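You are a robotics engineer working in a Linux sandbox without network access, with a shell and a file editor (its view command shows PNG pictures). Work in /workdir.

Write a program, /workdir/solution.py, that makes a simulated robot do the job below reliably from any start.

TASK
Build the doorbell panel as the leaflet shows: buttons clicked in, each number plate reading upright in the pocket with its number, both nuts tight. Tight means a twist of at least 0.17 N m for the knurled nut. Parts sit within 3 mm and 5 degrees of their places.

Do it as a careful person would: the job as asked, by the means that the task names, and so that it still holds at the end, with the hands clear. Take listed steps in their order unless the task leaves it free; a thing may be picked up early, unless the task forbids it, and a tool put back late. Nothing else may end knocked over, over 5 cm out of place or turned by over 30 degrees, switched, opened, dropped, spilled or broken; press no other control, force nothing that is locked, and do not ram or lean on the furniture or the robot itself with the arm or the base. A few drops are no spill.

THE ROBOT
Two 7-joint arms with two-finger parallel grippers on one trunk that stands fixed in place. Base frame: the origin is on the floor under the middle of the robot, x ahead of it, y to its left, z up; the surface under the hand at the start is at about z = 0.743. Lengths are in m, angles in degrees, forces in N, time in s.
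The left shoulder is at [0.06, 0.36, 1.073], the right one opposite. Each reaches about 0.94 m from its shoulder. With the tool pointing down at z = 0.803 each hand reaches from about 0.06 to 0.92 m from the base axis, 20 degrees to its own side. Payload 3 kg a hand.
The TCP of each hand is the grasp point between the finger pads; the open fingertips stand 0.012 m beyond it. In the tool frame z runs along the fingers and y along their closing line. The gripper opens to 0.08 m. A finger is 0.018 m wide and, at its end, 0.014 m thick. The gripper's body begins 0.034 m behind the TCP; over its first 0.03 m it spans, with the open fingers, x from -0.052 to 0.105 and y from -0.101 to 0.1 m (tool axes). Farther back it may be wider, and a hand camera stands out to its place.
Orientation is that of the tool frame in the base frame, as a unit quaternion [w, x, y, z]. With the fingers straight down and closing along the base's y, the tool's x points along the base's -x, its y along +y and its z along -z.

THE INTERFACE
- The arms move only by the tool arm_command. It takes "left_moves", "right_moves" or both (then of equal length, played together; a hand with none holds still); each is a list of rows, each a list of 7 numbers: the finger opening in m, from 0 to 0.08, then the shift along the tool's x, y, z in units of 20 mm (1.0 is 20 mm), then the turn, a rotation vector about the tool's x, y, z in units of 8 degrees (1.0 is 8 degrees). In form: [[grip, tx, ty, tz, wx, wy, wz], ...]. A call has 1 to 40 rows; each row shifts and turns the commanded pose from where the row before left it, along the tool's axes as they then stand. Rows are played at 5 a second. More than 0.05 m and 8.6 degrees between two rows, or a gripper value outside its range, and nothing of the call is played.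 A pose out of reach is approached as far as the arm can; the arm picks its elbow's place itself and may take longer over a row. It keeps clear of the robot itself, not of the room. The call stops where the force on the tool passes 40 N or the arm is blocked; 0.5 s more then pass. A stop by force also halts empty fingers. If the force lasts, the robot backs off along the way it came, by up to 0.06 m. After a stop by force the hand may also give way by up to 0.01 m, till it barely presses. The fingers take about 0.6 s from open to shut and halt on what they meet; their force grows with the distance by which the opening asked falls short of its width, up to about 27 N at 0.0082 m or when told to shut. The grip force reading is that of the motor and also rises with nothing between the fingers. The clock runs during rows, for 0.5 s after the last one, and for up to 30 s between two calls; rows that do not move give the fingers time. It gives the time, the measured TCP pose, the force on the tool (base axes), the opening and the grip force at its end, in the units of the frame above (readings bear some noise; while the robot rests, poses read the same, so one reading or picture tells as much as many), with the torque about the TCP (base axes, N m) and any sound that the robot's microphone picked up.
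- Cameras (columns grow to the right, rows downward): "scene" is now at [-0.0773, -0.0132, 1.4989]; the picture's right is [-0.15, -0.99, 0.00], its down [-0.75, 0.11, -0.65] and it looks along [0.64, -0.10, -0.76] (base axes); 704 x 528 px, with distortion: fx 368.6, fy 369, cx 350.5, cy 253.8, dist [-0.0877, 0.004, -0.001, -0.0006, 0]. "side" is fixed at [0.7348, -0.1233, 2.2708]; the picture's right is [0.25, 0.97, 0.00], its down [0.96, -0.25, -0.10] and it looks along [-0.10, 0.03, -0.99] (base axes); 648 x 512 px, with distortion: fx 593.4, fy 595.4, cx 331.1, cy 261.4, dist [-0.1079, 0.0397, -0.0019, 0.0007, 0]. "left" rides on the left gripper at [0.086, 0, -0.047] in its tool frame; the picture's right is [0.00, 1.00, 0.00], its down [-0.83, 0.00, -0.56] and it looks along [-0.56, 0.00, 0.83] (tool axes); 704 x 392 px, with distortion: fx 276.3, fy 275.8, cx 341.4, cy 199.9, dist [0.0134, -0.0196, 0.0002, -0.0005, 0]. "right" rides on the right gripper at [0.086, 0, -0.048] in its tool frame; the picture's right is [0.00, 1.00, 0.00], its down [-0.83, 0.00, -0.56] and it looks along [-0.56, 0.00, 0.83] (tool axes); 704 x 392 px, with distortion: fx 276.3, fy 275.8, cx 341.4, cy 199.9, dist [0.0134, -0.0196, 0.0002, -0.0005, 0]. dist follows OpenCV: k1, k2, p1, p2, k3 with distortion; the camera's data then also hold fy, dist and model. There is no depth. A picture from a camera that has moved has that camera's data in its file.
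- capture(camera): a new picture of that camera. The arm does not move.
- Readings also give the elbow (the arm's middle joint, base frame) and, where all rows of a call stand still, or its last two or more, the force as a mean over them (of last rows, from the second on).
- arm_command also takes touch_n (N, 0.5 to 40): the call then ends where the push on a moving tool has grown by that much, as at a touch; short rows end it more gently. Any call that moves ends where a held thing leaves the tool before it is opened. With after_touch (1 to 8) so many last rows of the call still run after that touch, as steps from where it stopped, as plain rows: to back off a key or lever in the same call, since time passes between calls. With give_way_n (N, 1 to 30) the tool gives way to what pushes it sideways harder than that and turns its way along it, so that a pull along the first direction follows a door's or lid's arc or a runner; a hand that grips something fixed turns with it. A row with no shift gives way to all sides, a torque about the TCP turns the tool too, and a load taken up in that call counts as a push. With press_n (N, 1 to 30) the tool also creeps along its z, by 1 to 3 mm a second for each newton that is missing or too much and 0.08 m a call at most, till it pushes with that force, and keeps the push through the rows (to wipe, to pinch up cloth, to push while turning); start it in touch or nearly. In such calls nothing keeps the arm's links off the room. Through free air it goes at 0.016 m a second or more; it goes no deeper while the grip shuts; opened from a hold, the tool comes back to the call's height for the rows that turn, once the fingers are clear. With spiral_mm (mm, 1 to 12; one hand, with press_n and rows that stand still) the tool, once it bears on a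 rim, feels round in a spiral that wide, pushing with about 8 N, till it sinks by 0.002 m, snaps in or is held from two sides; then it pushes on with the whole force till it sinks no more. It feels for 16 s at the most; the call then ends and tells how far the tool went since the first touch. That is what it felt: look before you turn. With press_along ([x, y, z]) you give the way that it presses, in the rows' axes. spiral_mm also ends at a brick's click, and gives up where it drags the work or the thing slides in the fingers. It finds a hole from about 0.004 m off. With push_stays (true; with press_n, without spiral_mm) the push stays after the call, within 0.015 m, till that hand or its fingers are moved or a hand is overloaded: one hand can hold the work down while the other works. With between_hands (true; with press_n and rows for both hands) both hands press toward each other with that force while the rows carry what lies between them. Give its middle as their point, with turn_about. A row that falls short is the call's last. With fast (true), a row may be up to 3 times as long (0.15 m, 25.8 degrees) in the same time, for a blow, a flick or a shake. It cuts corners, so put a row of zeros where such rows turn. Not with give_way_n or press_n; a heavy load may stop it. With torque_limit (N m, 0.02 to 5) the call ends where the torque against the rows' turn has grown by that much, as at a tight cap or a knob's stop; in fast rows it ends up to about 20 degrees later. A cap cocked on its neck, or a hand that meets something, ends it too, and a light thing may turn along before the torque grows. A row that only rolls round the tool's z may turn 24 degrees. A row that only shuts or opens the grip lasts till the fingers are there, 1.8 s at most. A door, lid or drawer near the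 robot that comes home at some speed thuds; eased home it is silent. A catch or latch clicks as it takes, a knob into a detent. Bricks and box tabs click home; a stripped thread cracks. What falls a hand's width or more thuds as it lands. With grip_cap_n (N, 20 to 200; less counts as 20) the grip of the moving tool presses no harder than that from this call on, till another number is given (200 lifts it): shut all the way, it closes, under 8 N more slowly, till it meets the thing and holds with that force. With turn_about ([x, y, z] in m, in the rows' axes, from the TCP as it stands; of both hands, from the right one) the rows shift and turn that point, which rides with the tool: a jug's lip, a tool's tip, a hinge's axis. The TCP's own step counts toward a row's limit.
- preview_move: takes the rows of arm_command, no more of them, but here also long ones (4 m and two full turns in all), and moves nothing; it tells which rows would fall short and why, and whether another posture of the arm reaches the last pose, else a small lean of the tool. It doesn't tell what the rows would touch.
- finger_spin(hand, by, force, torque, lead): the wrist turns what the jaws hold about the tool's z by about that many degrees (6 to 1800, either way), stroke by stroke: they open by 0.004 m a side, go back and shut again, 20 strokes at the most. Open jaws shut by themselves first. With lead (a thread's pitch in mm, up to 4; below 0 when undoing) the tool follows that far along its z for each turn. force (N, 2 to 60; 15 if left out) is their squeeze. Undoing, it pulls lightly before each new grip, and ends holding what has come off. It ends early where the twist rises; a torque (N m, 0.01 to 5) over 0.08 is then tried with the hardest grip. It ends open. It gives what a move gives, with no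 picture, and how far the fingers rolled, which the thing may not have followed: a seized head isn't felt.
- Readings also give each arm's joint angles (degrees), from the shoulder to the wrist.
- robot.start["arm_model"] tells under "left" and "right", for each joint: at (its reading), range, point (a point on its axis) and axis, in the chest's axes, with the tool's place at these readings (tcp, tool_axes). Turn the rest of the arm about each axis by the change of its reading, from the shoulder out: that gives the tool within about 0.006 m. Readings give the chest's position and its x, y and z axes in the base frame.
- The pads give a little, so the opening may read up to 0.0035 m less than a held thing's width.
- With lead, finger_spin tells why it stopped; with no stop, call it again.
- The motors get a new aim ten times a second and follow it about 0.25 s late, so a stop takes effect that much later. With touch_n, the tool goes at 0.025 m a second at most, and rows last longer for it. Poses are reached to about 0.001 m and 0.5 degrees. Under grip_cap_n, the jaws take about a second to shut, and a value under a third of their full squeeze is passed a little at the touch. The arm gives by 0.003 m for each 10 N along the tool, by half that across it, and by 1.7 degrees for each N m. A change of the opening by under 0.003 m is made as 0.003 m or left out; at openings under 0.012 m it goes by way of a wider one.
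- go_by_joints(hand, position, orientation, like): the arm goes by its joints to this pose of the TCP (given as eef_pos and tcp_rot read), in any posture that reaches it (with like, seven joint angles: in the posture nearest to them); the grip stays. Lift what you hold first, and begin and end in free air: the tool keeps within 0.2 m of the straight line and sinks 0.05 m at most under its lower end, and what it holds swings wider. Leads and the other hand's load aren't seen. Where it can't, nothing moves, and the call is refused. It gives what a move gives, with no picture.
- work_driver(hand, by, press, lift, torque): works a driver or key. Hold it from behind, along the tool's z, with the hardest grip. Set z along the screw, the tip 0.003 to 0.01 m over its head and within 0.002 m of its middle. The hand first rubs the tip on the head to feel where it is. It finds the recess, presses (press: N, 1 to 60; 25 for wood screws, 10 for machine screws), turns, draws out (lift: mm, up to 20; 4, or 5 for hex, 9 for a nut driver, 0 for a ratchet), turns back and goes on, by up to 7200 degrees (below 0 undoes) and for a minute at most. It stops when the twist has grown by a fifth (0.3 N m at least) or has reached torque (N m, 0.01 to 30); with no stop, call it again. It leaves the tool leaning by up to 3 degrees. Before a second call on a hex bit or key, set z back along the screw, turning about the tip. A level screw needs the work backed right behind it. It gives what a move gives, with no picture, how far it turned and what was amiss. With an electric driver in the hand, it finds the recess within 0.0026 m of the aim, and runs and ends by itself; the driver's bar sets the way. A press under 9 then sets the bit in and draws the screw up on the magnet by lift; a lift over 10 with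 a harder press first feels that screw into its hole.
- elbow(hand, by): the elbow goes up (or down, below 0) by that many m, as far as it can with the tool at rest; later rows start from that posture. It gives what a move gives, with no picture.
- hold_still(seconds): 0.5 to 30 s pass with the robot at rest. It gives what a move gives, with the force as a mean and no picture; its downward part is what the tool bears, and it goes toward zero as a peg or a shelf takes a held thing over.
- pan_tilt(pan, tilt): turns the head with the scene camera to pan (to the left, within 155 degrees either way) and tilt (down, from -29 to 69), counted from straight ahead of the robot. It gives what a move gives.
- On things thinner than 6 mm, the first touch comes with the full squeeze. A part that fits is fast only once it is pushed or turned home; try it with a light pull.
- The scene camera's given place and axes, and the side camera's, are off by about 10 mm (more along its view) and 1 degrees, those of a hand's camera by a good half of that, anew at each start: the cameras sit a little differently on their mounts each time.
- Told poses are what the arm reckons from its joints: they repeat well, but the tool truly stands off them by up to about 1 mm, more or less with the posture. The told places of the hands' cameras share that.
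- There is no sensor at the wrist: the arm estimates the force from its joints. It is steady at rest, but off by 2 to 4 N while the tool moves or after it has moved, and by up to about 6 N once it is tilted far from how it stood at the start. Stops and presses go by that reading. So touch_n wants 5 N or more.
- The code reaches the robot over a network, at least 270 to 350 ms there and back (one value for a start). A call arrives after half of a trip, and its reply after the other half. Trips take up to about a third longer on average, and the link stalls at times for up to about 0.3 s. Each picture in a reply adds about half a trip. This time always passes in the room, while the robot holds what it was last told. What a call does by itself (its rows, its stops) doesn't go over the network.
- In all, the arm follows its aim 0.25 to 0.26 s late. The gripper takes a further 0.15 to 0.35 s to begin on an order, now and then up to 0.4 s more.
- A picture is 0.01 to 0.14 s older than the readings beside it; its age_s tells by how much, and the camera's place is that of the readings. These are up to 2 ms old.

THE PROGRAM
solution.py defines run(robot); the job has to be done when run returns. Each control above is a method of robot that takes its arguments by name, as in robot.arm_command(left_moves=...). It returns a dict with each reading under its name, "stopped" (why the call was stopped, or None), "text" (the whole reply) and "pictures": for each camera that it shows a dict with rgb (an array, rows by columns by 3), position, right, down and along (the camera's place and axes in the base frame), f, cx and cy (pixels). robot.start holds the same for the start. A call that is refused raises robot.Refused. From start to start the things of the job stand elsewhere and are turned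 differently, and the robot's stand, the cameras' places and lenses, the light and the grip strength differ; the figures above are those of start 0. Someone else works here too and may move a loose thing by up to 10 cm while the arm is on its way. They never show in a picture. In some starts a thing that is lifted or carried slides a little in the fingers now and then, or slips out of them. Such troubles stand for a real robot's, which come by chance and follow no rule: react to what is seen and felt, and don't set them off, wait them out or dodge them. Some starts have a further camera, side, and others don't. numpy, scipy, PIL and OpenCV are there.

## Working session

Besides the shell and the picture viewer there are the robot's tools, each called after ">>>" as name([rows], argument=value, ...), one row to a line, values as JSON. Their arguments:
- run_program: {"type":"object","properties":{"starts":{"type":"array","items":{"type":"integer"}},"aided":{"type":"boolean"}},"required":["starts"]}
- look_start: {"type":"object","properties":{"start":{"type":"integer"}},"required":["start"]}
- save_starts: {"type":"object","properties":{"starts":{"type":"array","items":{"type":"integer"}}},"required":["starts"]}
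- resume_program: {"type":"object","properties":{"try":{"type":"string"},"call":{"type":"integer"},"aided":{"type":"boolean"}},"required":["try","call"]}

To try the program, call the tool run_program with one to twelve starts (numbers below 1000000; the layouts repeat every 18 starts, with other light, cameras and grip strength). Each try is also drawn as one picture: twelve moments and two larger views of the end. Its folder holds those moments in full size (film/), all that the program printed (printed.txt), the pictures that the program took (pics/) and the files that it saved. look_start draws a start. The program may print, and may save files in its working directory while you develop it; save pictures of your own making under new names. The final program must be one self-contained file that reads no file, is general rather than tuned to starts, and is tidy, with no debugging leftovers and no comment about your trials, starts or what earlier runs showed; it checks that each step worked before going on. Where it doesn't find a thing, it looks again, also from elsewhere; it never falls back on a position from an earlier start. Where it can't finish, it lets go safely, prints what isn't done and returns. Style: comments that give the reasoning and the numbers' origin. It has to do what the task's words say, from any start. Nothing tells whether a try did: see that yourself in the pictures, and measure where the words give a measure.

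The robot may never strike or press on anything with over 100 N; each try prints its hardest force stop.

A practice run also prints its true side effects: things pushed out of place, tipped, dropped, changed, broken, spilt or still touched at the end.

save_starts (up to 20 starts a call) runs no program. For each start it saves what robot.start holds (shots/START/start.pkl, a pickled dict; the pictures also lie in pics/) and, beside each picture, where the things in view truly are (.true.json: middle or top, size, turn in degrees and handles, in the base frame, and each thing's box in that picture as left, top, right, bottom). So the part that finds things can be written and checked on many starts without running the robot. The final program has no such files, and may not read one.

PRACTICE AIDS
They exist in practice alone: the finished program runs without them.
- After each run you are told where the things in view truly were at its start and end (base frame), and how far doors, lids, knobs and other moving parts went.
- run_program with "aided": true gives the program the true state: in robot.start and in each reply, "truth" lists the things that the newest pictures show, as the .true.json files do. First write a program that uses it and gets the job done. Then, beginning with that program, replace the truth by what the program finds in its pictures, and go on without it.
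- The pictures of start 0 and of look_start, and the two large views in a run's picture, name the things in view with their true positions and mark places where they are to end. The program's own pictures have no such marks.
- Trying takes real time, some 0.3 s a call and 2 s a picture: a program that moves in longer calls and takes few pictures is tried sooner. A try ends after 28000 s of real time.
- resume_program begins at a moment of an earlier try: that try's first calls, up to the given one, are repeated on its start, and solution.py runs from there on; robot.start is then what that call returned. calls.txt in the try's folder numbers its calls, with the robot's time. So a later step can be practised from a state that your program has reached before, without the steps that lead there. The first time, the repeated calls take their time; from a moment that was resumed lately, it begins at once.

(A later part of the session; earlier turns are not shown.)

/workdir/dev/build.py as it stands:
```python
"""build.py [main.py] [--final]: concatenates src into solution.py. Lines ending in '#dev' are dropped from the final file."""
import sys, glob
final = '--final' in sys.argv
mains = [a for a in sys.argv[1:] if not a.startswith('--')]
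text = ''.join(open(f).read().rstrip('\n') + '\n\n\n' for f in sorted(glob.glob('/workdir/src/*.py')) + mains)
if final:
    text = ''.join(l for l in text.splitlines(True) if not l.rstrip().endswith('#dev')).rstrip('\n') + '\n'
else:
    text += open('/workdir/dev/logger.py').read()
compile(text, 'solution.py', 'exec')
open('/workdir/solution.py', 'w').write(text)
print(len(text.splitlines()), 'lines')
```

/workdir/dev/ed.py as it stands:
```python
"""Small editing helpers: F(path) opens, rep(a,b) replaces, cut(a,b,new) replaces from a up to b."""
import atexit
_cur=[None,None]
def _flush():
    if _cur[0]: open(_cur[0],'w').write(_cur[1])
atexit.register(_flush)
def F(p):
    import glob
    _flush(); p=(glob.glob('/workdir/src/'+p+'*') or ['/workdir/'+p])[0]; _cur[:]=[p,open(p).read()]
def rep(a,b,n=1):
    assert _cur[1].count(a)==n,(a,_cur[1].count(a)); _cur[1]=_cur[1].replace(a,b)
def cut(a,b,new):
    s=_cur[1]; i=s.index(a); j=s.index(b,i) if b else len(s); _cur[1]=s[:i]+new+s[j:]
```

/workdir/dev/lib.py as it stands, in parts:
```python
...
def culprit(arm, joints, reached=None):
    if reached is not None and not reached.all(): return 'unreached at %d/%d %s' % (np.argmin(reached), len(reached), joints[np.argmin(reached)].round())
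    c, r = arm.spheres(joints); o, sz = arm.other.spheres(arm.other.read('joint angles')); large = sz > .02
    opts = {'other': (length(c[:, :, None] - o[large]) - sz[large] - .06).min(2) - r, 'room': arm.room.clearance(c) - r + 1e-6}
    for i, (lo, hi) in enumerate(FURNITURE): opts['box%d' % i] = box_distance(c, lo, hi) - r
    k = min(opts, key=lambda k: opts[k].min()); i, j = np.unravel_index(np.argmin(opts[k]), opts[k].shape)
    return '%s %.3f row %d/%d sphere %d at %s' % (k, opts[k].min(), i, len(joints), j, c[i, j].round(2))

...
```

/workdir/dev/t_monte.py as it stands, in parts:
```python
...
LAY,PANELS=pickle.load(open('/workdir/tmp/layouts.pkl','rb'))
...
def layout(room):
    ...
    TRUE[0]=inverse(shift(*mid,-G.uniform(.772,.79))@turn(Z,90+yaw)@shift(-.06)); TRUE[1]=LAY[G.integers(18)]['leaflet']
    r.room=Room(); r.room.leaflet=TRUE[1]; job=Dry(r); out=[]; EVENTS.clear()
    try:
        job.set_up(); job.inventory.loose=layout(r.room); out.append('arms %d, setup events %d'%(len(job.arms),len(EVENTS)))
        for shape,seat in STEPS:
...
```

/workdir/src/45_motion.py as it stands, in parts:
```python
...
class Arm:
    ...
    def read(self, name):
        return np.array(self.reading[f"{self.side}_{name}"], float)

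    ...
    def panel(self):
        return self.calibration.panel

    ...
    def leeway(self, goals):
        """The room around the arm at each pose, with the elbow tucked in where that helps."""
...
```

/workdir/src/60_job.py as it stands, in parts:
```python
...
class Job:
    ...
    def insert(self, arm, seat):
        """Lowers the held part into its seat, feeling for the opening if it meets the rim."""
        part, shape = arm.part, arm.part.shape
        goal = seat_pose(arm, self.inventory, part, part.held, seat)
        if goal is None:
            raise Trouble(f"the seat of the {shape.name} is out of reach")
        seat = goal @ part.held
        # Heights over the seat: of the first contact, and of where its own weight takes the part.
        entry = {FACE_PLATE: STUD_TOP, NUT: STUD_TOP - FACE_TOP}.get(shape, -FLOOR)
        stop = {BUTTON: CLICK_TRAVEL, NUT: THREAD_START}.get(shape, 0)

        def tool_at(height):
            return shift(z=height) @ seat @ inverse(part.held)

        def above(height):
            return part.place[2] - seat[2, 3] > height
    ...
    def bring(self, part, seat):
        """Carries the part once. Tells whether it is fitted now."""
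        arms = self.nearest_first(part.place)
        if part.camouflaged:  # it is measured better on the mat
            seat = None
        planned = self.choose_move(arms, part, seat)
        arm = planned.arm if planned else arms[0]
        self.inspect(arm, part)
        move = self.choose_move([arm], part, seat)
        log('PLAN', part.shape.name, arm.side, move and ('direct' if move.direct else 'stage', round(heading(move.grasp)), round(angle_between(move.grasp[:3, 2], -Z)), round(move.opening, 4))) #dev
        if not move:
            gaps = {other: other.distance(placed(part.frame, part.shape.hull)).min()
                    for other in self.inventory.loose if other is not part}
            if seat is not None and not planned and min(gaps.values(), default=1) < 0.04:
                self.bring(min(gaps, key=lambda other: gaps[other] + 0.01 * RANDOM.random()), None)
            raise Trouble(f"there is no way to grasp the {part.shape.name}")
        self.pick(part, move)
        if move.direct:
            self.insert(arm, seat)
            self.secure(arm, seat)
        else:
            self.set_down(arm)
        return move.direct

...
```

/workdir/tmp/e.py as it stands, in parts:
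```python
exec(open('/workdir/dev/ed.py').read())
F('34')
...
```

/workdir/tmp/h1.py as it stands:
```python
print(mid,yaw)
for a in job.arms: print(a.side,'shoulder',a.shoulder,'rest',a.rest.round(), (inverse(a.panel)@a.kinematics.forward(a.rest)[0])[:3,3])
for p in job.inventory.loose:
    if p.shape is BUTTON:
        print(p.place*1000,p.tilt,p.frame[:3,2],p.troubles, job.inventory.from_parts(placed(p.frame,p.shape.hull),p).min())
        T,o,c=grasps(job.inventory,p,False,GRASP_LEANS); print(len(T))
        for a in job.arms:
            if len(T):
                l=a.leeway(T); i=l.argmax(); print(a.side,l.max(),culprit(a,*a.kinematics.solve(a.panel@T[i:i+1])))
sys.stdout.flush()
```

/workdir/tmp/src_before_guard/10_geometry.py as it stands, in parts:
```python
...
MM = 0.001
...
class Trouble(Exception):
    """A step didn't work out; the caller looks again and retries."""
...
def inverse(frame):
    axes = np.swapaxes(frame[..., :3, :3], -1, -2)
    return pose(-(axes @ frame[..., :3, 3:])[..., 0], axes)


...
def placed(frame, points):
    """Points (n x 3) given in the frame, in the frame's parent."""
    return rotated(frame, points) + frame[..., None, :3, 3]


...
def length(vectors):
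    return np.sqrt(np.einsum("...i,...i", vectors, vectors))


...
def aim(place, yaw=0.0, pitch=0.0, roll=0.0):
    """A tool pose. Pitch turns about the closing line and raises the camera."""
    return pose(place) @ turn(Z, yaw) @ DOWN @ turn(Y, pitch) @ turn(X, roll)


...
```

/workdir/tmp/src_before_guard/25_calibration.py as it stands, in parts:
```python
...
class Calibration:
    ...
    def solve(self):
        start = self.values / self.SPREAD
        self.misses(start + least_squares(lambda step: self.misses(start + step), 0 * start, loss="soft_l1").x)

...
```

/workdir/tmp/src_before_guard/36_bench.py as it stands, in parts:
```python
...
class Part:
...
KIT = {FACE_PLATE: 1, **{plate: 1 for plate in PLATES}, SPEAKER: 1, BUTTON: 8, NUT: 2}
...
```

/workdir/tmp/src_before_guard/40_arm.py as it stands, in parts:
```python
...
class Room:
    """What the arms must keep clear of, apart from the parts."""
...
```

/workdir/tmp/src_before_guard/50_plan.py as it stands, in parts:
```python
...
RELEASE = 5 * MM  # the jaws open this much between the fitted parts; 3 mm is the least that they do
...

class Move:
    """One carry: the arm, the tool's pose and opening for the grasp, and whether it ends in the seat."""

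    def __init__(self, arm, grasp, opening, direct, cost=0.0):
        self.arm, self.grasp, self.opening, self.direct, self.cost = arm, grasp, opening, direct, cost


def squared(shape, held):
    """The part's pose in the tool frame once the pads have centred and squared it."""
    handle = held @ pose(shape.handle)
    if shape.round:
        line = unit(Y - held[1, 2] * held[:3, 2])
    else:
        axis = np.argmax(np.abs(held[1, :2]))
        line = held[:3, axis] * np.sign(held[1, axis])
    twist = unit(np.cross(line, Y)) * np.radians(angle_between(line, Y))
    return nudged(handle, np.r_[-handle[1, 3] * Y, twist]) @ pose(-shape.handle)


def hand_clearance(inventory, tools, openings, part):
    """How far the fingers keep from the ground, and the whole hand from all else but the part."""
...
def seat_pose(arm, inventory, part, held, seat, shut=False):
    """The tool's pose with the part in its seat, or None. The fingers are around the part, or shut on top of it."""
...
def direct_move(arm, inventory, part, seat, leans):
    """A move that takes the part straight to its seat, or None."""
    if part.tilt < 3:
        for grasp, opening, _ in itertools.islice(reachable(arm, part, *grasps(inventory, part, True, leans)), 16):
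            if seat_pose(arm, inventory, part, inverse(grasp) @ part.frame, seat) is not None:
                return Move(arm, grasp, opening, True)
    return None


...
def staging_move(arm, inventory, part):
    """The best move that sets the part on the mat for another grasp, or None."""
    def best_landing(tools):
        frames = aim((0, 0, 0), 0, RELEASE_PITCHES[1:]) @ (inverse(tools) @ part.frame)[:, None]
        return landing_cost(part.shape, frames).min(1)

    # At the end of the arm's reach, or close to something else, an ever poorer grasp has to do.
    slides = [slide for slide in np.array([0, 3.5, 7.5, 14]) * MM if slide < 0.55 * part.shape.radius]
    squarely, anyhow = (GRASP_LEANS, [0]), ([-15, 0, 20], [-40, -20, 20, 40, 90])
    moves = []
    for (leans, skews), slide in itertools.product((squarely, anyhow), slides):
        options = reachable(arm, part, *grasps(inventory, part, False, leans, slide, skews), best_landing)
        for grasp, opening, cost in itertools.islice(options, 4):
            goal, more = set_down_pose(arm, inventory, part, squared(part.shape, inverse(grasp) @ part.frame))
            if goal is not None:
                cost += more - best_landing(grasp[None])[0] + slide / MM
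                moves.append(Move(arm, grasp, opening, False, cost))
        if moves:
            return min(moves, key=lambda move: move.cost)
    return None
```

```bash
cd /workdir && cat > tmp/h2.py <<'E'
print(mid,yaw)
for a in job.arms:
    print(a.side,'shoulder',a.shoulder,'rest',a.rest.round())
    p=[p for p in job.inventory.loose+[x.part for x in job.arms if x.part] if p.shape is shape][0]
    print('seat dist',length((seat[:3,3]-a.shoulder)[:2]))
    for lean in (0,12,22,-12,-22):
        T=aim(placed(seat,[shape.handle])[0],np.array([0,180,-20,20]),lean); print(lean,a.leeway(T),[culprit(a,*a.kinematics.solve(a.panel@T[i:i+1]))[:60] for i in range(1)])
sys.stdout.flush()
E
sed -i "s/^            EVENTS.clear()$/            EVENTS.clear(); log('STEP'+shape.name)/" dev/t_monte.py
HOOK=tmp/h2.py ON="STEPplate 1" OMP_NUM_THREADS=1 timeout 400 python3 -u dev/t_monte.py 1008 1; HOOK=tmp/h2.py ON="STEPspeaker" OMP_NUM_THREADS=1 timeout 400 python3 -u dev/t_monte.py 538 1;  HOOK=tmp/h2.py ON="STEPface" OMP_NUM_THREADS=1 timeout 400 python3 -u dev/t_monte.py 542 1
```

```text
[ 0.096 -0.694] 5.508411013358685
left shoulder [-0.262 -0.729  0.296] rest [-10. -34.   0. 159.  -0.  55.  -0.]
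seat dist 0.823125059750653
0 [-1. -1. -1. -1.] ['unreached at 0/1 [23. 84.  0. 23. -0. 73. 18.]']
12 [-1.     0.023 -1.    -1.   ] ['unreached at 0/1 [23. 85.  0. 20.  3. 87. 17.]']
22 [-1.     0.014 -1.    -1.   ] ['unreached at 0/1 [22. 85.  0. 18.  5. 98. 16.]']
-12 [ 0.012 -1.     0.012  0.012] ['other -0.134 row 0/1 sphere 5 at [-0.04 -0.19  0.22]']
-22 [-0.006 -1.    -0.006 -0.006] ['other -0.114 row 0/1 sphere 78 at [-0.01 -0.01  0.16]']
right shoulder [ 0.454 -0.66   0.296] rest [  5. -34.   0. 159.  -0.  55.   0.]
seat dist 0.850437699912073
0 [-1. -1. -1. -1.] ['unreached at 0/1 [27. 85.  0. 21. -0. 74. 33.]']
12 [-1. -1. -1. -1.] ['unreached at 0/1 [26. 85.  0. 19.  6. 86. 31.]']
22 [-1.     0.008 -1.    -1.   ] ['unreached at 0/1 [25. 85.  0. 18. 10. 96. 29.]']
-12 [-1. -1. -1. -1.] ['unreached at 0/1 [29. 89.  0. 18. -7. 64. 37.]']
-22 [-0.006 -1.    -1.    -0.006] ['box2 -0.006 row 0/1 sphere 72 at [ 0.01 -0.05  0.01]']
[ 0.081 -0.699] 7.329764147000681
right shoulder [ 0.438 -0.653  0.288] rest [  5. -35.   0. 159.   0.  55.   0.]
seat dist 0.867022515747114
0 [-1. -1. -1. -1.] ['unreached at 0/1 [30. 85.  0. 20.  0. 75. 37.]']
12 [-1. -1. -1. -1.] ['unreached at 0/1 [28. 85.  0. 18.  6. 87. 35.]']
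22 [-1. -1. -1. -1.] ['unreached at 0/1 [27. 85.  0. 17. 11. 95. 34.]']
-12 [-1. -1. -1. -1.] ['unreached at 0/1 [31. 85.  0. 22. -8. 63. 42.]']
-22 [-1. -1. -1. -1.] ['unreached at 0/1 [ 33.  96.   0.   5. -15.  62.  45.]']
left shoulder [-0.276 -0.745  0.288] rest [ -5. -34.   0. 159.  -0.  55.  -0.]
seat dist 0.8036229837440617
0 [-1. -1. -1. -1.] ['unreached at 0/1 [21. 82.  0. 27.  0. 72. 14.]']
12 [-1.     0.015 -1.    -1.   ] ['unreached at 0/1 [20. 84.  0. 20.  3. 88. 12.]']
22 [-1.     0.006 -1.    -1.   ] ['unreached at 0/1 [20. 84.  0. 18.  4. 99. 12.]']
-12 [ 0.004 -1.    -0.     0.012] ['box14 0.004 row 0/1 sphere 70 at [-0.1  -0.05  0.03]']
-22 [-0.006 -1.    -0.006 -0.006] ['box2 -0.006 row 0/1 sphere 72 at [-0.07 -0.07  0.01]']
[-0.076 -0.692] 6.332091237439773
right shoulder [ 0.281 -0.653  0.289] rest [-20. -34.   0. 159.  -0.  55.  -0.]
seat dist 0.710901150813226
0 [0.031 0.031 0.027 0.028] ['box15 0.031 row 0/1 sphere 34 at [ 0.12 -0.02  0.06]']
12 [0.031 0.031 0.019 0.035] ['box15 0.031 row 0/1 sphere 7 at [0.12 0.03 0.06]']
22 [0.027 0.027 0.015 0.027] ['box2 0.027 row 0/1 sphere 61 at [0.12 0.06 0.04]']
-12 [0.03  0.03  0.027 0.022] ['box2 0.030 row 0/1 sphere 68 at [ 0.04 -0.08  0.04]']
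-22 [0.015 0.015 0.011 0.011] ['box2 0.015 row 0/1 sphere 68 at [ 0.04 -0.09  0.03]']
left shoulder [-0.434 -0.732  0.289] rest [ 10. -22.   0. 150.  -0.  53.  -0.]
seat dist 0.851217579663906
0 [-1. -1. -1. -1.] ['unreached at 0/1 [38. 84.  0. 20. -0. 76. 32.]']
12 [-1. -1. -1. -1.] ['unreached at 0/1 [37. 84.  0. 18.  5. 88. 30.]']
22 [-1. -1. -1. -1.] ['unreached at 0/1 [36. 84.  0. 16.  9. 97. 29.]']
-12 [-1. -1. -1. -1.] ['unreached at 0/1 [40. 85.  0. 22. -7. 63. 36.]']
-22 [-1.    -1.     0.005 -1.   ] ['unreached at 0/1 [ 40.  79.   0.  36. -16.  48.  43.]']
```

```bash
cd /workdir && pkill -f t_monte; tail -n 6 tmp/mc_a.txt | cut -c1-200; tail -n 8 tmp/mc_b.txt | cut -c1-200; cat dev/t_plan.py | head -50
```

```text
1019 [-0.09 -0.67] yaw 3 cpu 49   arms 2, setup events 0
1020 [ 0.1  -0.56] yaw -1 cpu 23   arms 2, setup events 0
1021 [-0.06 -0.56] yaw 7 cpu 38   arms 2, setup events 0
1022 [-0.06 -0.61] yaw 4 cpu 22   arms 2, setup events 0
1023 [ 0.08 -0.63] yaw -4 cpu 34   arms 2, setup events 0
1024 [-0.06 -0.5 ] yaw -7 cpu 20   arms 2, setup events 0
541 [-0.03 -0.56] yaw -2 cpu 41   arms 2, setup events 0
542 [-0.08 -0.69] yaw 6 cpu 97   arms 2, setup events 0; 
    FAILED the face plate can't be brought to its place: [-306. -145.  -18.] tilt 0 yaw -0 carries 18
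543 [ 0.   -0.59] yaw 3 cpu 26   arms 2, setup events 0
544 [-0.01 -0.6 ] yaw 6 cpu 38   arms 2, setup events 0
545 [ 0.04 -0.46] yaw 5 cpu 56   arms 2, setup events 0
546 [-0.01 -0.57] yaw 0 cpu 33   arms 2, setup events 0
547 [ 0.11 -0.58] yaw 2 cpu 60   arms 2, setup events 0
"""Dry run of the planner with perfect perception."""
exec(open('/workdir/dev/lib.py').read())
VERBOSE[0]='-v' in sys.argv
LAY,PANELS=pickle.load(open('/workdir/tmp/layouts.pkl','rb')); SH={s.name:s for s in KIT}
Arm.look=lambda a: 'view'
class Dry(Job):
    def inspect(s,arm,part):
        n=[s.look_at(arm,part.place,.15,arm.easy_heading(part.place),15,r) for r in (-20,20)]
        if not all(n): s.story+='(noview)'
        s.story+='!'*bool(s.troubles)
    def pick(s,part,move):
        arm=move.arm; arm.grip=move.opening; arm.travel(move.grasp@shift(z=-APPROACH),move.grasp); arm.glide(move.grasp)
        part.held=squared(part.shape,inverse(arm.tool)@part.frame); s.inventory.loose.remove(part); arm.part=part; s.t0=part.tilt; arm.rise(.02)
        s.story+=arm.side[0]; s.lean=angle_between(move.grasp[:3,2],-Z)
    def set_down(s,arm):
        part=arm.part; Job.set_down(s,arm); tilt,fall=landing(part.shape,part.frame); s.story+='[%s %.0f/%.0f>%.0f]'%(part.shape.name,s.t0,s.lean,part.tilt)
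        axis=unit(np.cross(Z,part.frame[:3,2])); part.frame=lowered(part.shape,nudged(part.frame,np.r_[0,0,0,axis*np.radians(tilt-part.tilt)]))
    def measure_slip(s,arm): pass
    def press_home(s,arm,*a): arm.rise(.01); return True
    def tighten(s,arm,part,seat):
        f=arm.easy_heading(seat[:3,3])+45; arm.go(aim(seat[:3,3]+.035*Z,f),aim(seat[:3,3]+TIP*Z,f))
        for d in (-170,120):
            path=arm.aimed@turn(Z,-np.linspace(0,d,25)); q,ok=arm.kinematics.follow(arm.read('joint angles'),arm.panel@path); s.story+='<%.2f>'%arm.room_around(q,ok|True).min()
        return True
for n in [int(a) for a in sys.argv[1:] if a.isdigit()] or sorted(PANELS):
    r=DryRobot(n); job=Dry(r); job.story=''; t=time.time(); L=LAY[n%18]
    arms=[Arm(r,s,job.room,PANELS[n]) for s in ('left','right')]; arms[0].other,arms[1].other=arms[1],arms[0]
    [a.choose_rest() for a in arms]; job.room.margin=.015; job.room.leaflet=L['leaflet']; job.inventory.loose=[Part(SH[a],f) for a,f in L['parts']]
    job.arms=[a for a in arms if all(a.viewpoint(*l) is not None for l in PANEL_LOOKS)]
    for a in job.arms: a.ready=True
    try:
        for shape,seat in STEPS: job.fit(shape,seat)
    except Trouble as e: job.story+=' FAILED '+str(e)
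    print(n,[a.shoulder[:2].round(2).tolist() for a in arms],len(job.arms),job.story,'cpu %.0f sim %.0f postures %d'%(time.time()-t,r.t,getattr(r,'postures',0)),flush=True)
```

```bash
cd /workdir && python3 - <<'E'
exec(open('/workdir/dev/ed.py').read())
F('dev/t_monte.py')
rep("""    r.room=Room();""","""    real=None
    if seed>=2000:
        real=(list(range(18))+[23,31,40])[(seed-2000)%21]; TRUE[0]=PANELS[real]; TRUE[1]=LAY[real%18]['leaflet']; mid=np.array([real,0]); yaw=0
    r.room=Room();""")
rep("""job.inventory.loose=layout(r.room);""","""job.inventory.loose=layout(r.room) if real is None or seed>=3000 else [Part({s.name:s for s in KIT}[a],f) for a,f in LAY[real%18]['parts']];""")
E
(OMP_NUM_THREADS=1 python3 -u dev/t_monte.py 2000 21 > tmp/mc_a.txt 2>&1 &) ; OMP_NUM_THREADS=1 timeout 200 python3 -u dev/t_monte.py 1025 1 -v > tmp/mc_b.txt 2>&1; tail -n 8 tmp/mc_b.txt | cut -c1-200;  HOOK=tmp/h1.py OMP_NUM_THREADS=1 timeout 200 python3 -u dev/t_monte.py 1025 1; sleep 200; cat tmp/mc_a.txt
```

```text
STEPnut
PLAN nut right ('direct', 1, 0, np.float64(0.0386))
inserted nut short -2.8 [-0.363 -0.044]
STEPnut
PLAN nut right ('direct', -6, 0, np.float64(0.0386))
inserted nut short -2.7 [0.024 0.278]
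1025 [-0.07 -0.7 ] yaw 2 cpu 165   arms 2, setup events 0; 
    FAILED the speaker can't be brought to its place: [  20. -170.  -22.] tilt 0 yaw 5 carries 18
1025 [-0.07 -0.7 ] yaw 2 cpu 167   arms 2, setup events 0; 
    FAILED the speaker can't be brought to its place: [  20. -170.  -22.] tilt 0 yaw 5 carries 18
2000 [0 0] yaw 0 cpu 27   arms 2, setup events 0
2001 [1 0] yaw 0 cpu 11   arms 2, setup events 0
2002 [2 0] yaw 0 cpu 22   arms 2, setup events 0
2003 [3 0] yaw 0 cpu 62   arms 2, setup events 0
2004 [4 0] yaw 0 cpu 15   arms 2, setup events 0
2005 [5 0] yaw 0 cpu 11   arms 2, setup events 0
2006 [6 0] yaw 0 cpu 32   arms 2, setup events 0
2007 [7 0] yaw 0 cpu 13   arms 2, setup events 0
2008 [8 0] yaw 0 cpu 32   arms 2, setup events 0
2009 [9 0] yaw 0 cpu 61   arms 2, setup events 0
2010 [10  0] yaw 0 cpu 22   arms 2, setup events 0
2011 [11  0] yaw 0 cpu 19   arms 2, setup events 0
2012 [12  0] yaw 0 cpu 27   arms 2, setup events 0
2013 [13  0] yaw 0 cpu 38   arms 2, setup events 0
2014 [14  0] yaw 0 cpu 33   arms 2, setup events 0
2015 [15  0] yaw 0 cpu 52   arms 2, setup events 0
2016 [16  0] yaw 0 cpu 48   arms 2, setup events 0
```

```bash
cd /workdir && sleep 60; tail -n 4 tmp/mc_a.txt; ls tmp/chaos.json; python3 dev/build.py; df -h /workdir | tail -1; du -sh runs
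```

```text
2017 [17  0] yaw 0 cpu 17   arms 2, setup events 0
2018 [23  0] yaw 0 cpu 9   arms 2, setup events 0; plate 8: 2 troubles
2019 [31  0] yaw 0 cpu 25   arms 2, setup events 0
2020 [40  0] yaw 0 cpu 31   arms 2, setup events 0
2432 lines
/dev/vda        252G   13G   69G  16% /
11G	runsls: cannot access 'tmp/chaos.json': No such file or directory
```

```bash
cd /workdir && OMP_NUM_THREADS=1 timeout 200 python3 -u dev/t_monte.py 2018 1 -v | grep -A14 "STEPplate 8" | cut -c1-420
```

```text
STEPplate 8
PLAN plate 8 right ('direct', 58, 0, np.float64(0.0325))
TROUBLE the seat of the plate 8 is out of reach
set down [ 0.02 -0.17 -0.01] heading 0 tilt 0
PLAN plate 8 right ('direct', 0, 0, np.float64(0.0325))
TROUBLE the seat of the plate 8 is out of reach
set down [ 0.02 -0.17 -0.01] heading 0 tilt 0
PLAN plate 8 right ('direct', 0, 0, np.float64(0.0325))
inserted plate 8 short -2.9 [-0.259 -0.083]
STEPface plate
PLAN face plate left ('direct', 0, 0, np.float64(0.028))
inserted face plate short -3.1 [-0.352  0.152]
STEPnut
PLAN nut right ('direct', 3, 0, np.float64(0.0386))
inserted nut short -2.9 [-0.005 -0.414]
```

```bash
cd /workdir && cat > tmp/h3.py <<'E'
a=[a for a in job.arms if a.part][0]; T=(seat@inverse(a.part.held))[None]
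print(a.shoulder, a.leeway(T), [(a.kinematics.solve(a.panel@T,t)[0].round(1),culprit(a,*a.kinematics.solve(a.panel@T,t))) for t in (0,40,-40)], hand_clearance(job.inventory,T,a.part.shape.sides[0][1]*MM+RELEASE-MM,a.part))
sys.stdout.flush()
E
HOOK=tmp/h3.py OMP_NUM_THREADS=1 timeout 200 python3 -u dev/t_monte.py 2018 1; grep -n "plate\b\|PLATES\|depth" src/30_shapes.py; grep -c "is out of reach" runs/0[23]*/trace.txt | grep -v ":0"
```

```text
[ 0.283 -0.545  0.295] [-1.] [(array([[ 28.3,  26.4,   0. , 130.5,  -0.5,  23.2, 112.4]]), 'unreached at 0/1 [ 28.  26.   0. 130.  -0.  23. 112.]'), (array([[ 72.1,  35.6, -40. , 127.5,  44.6,  31.9,  81.5]]), 'box15 0.025 row 0/1 sphere 66 at [0.13 0.01 0.06]'), (array([[ -15.4,   35.5,   40. ,  127.4,  -45.1,   32.1, -217.1]]), 'unreached at 0/1 [ -15.   36.   40.  127.  -45.   32. -217.]')] (array([0.001]), array([0.002]))
59:    and the width there; the first one suits its seat. The fingertips go past the handle by depth.
62:    def __init__(self, name, height, prisms, spacing, rests, sides, depth, self_righting=30, handle=(0, 0, 0)):
64:        self.sides, self.depth, self.handle = sides, depth * MM, np.array(handle) * MM
144:PLATES = [Shape(f"plate {number}", 16,
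151:FACE_PLATE = Shape("face plate", 24,
```

```bash
cd /workdir && python3 - <<'E'
exec(open('/workdir/dev/ed.py').read())
F('50')
cut('''class Move:''','''def squared(''','''class Move:
    """One carry: the arm, the tool's pose and opening for the grasp, and the part's pose if it ends in its seat."""

    def __init__(self, arm, grasp, opening, seat=None, cost=0.0):
        self.arm, self.grasp, self.opening, self.seat, self.cost = arm, grasp, opening, seat, cost
        self.direct = seat is not None


''')
rep("""            if seat_pose(arm, inventory, part, inverse(grasp) @ part.frame, seat) is not None:
                return Move(arm, grasp, opening, True)
""","""            held = inverse(grasp) @ part.frame
            goal = seat_pose(arm, inventory, part, held, seat)
            if goal is not None:
                return Move(arm, grasp, opening, goal @ held)
""")
rep("Move(arm, grasp, opening, False, cost)","Move(arm, grasp, opening, cost=cost)")
F('60')
rep("""        goal = seat_pose(arm, self.inventory, part, part.held, seat)
        if goal is None:
            raise Trouble(f"the seat of the {shape.name} is out of reach")
        seat = goal @ part.held
""","""        goal = seat @ inverse(part.held)
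""")
rep("""            self.insert(arm, seat)
""","""            self.insert(arm, move.seat)
""")
E
OMP_NUM_THREADS=1 timeout 200 python3 -u dev/t_monte.py 2018 1; OMP_NUM_THREADS=1 python3 dev/t_monte.py 1 1; python3 dev/build.py;  (OMP_NUM_THREADS=1 nice python3 -u dev/t_monte.py 3008 63 > tmp/mc_a.txt 2>&1 &)
```

```text
2018 [23  0] yaw 0 cpu 8   arms 2, setup events 0
1 [-0.05 -0.46] yaw 7 cpu 23   arms 2, setup events 0
2432 lines
```

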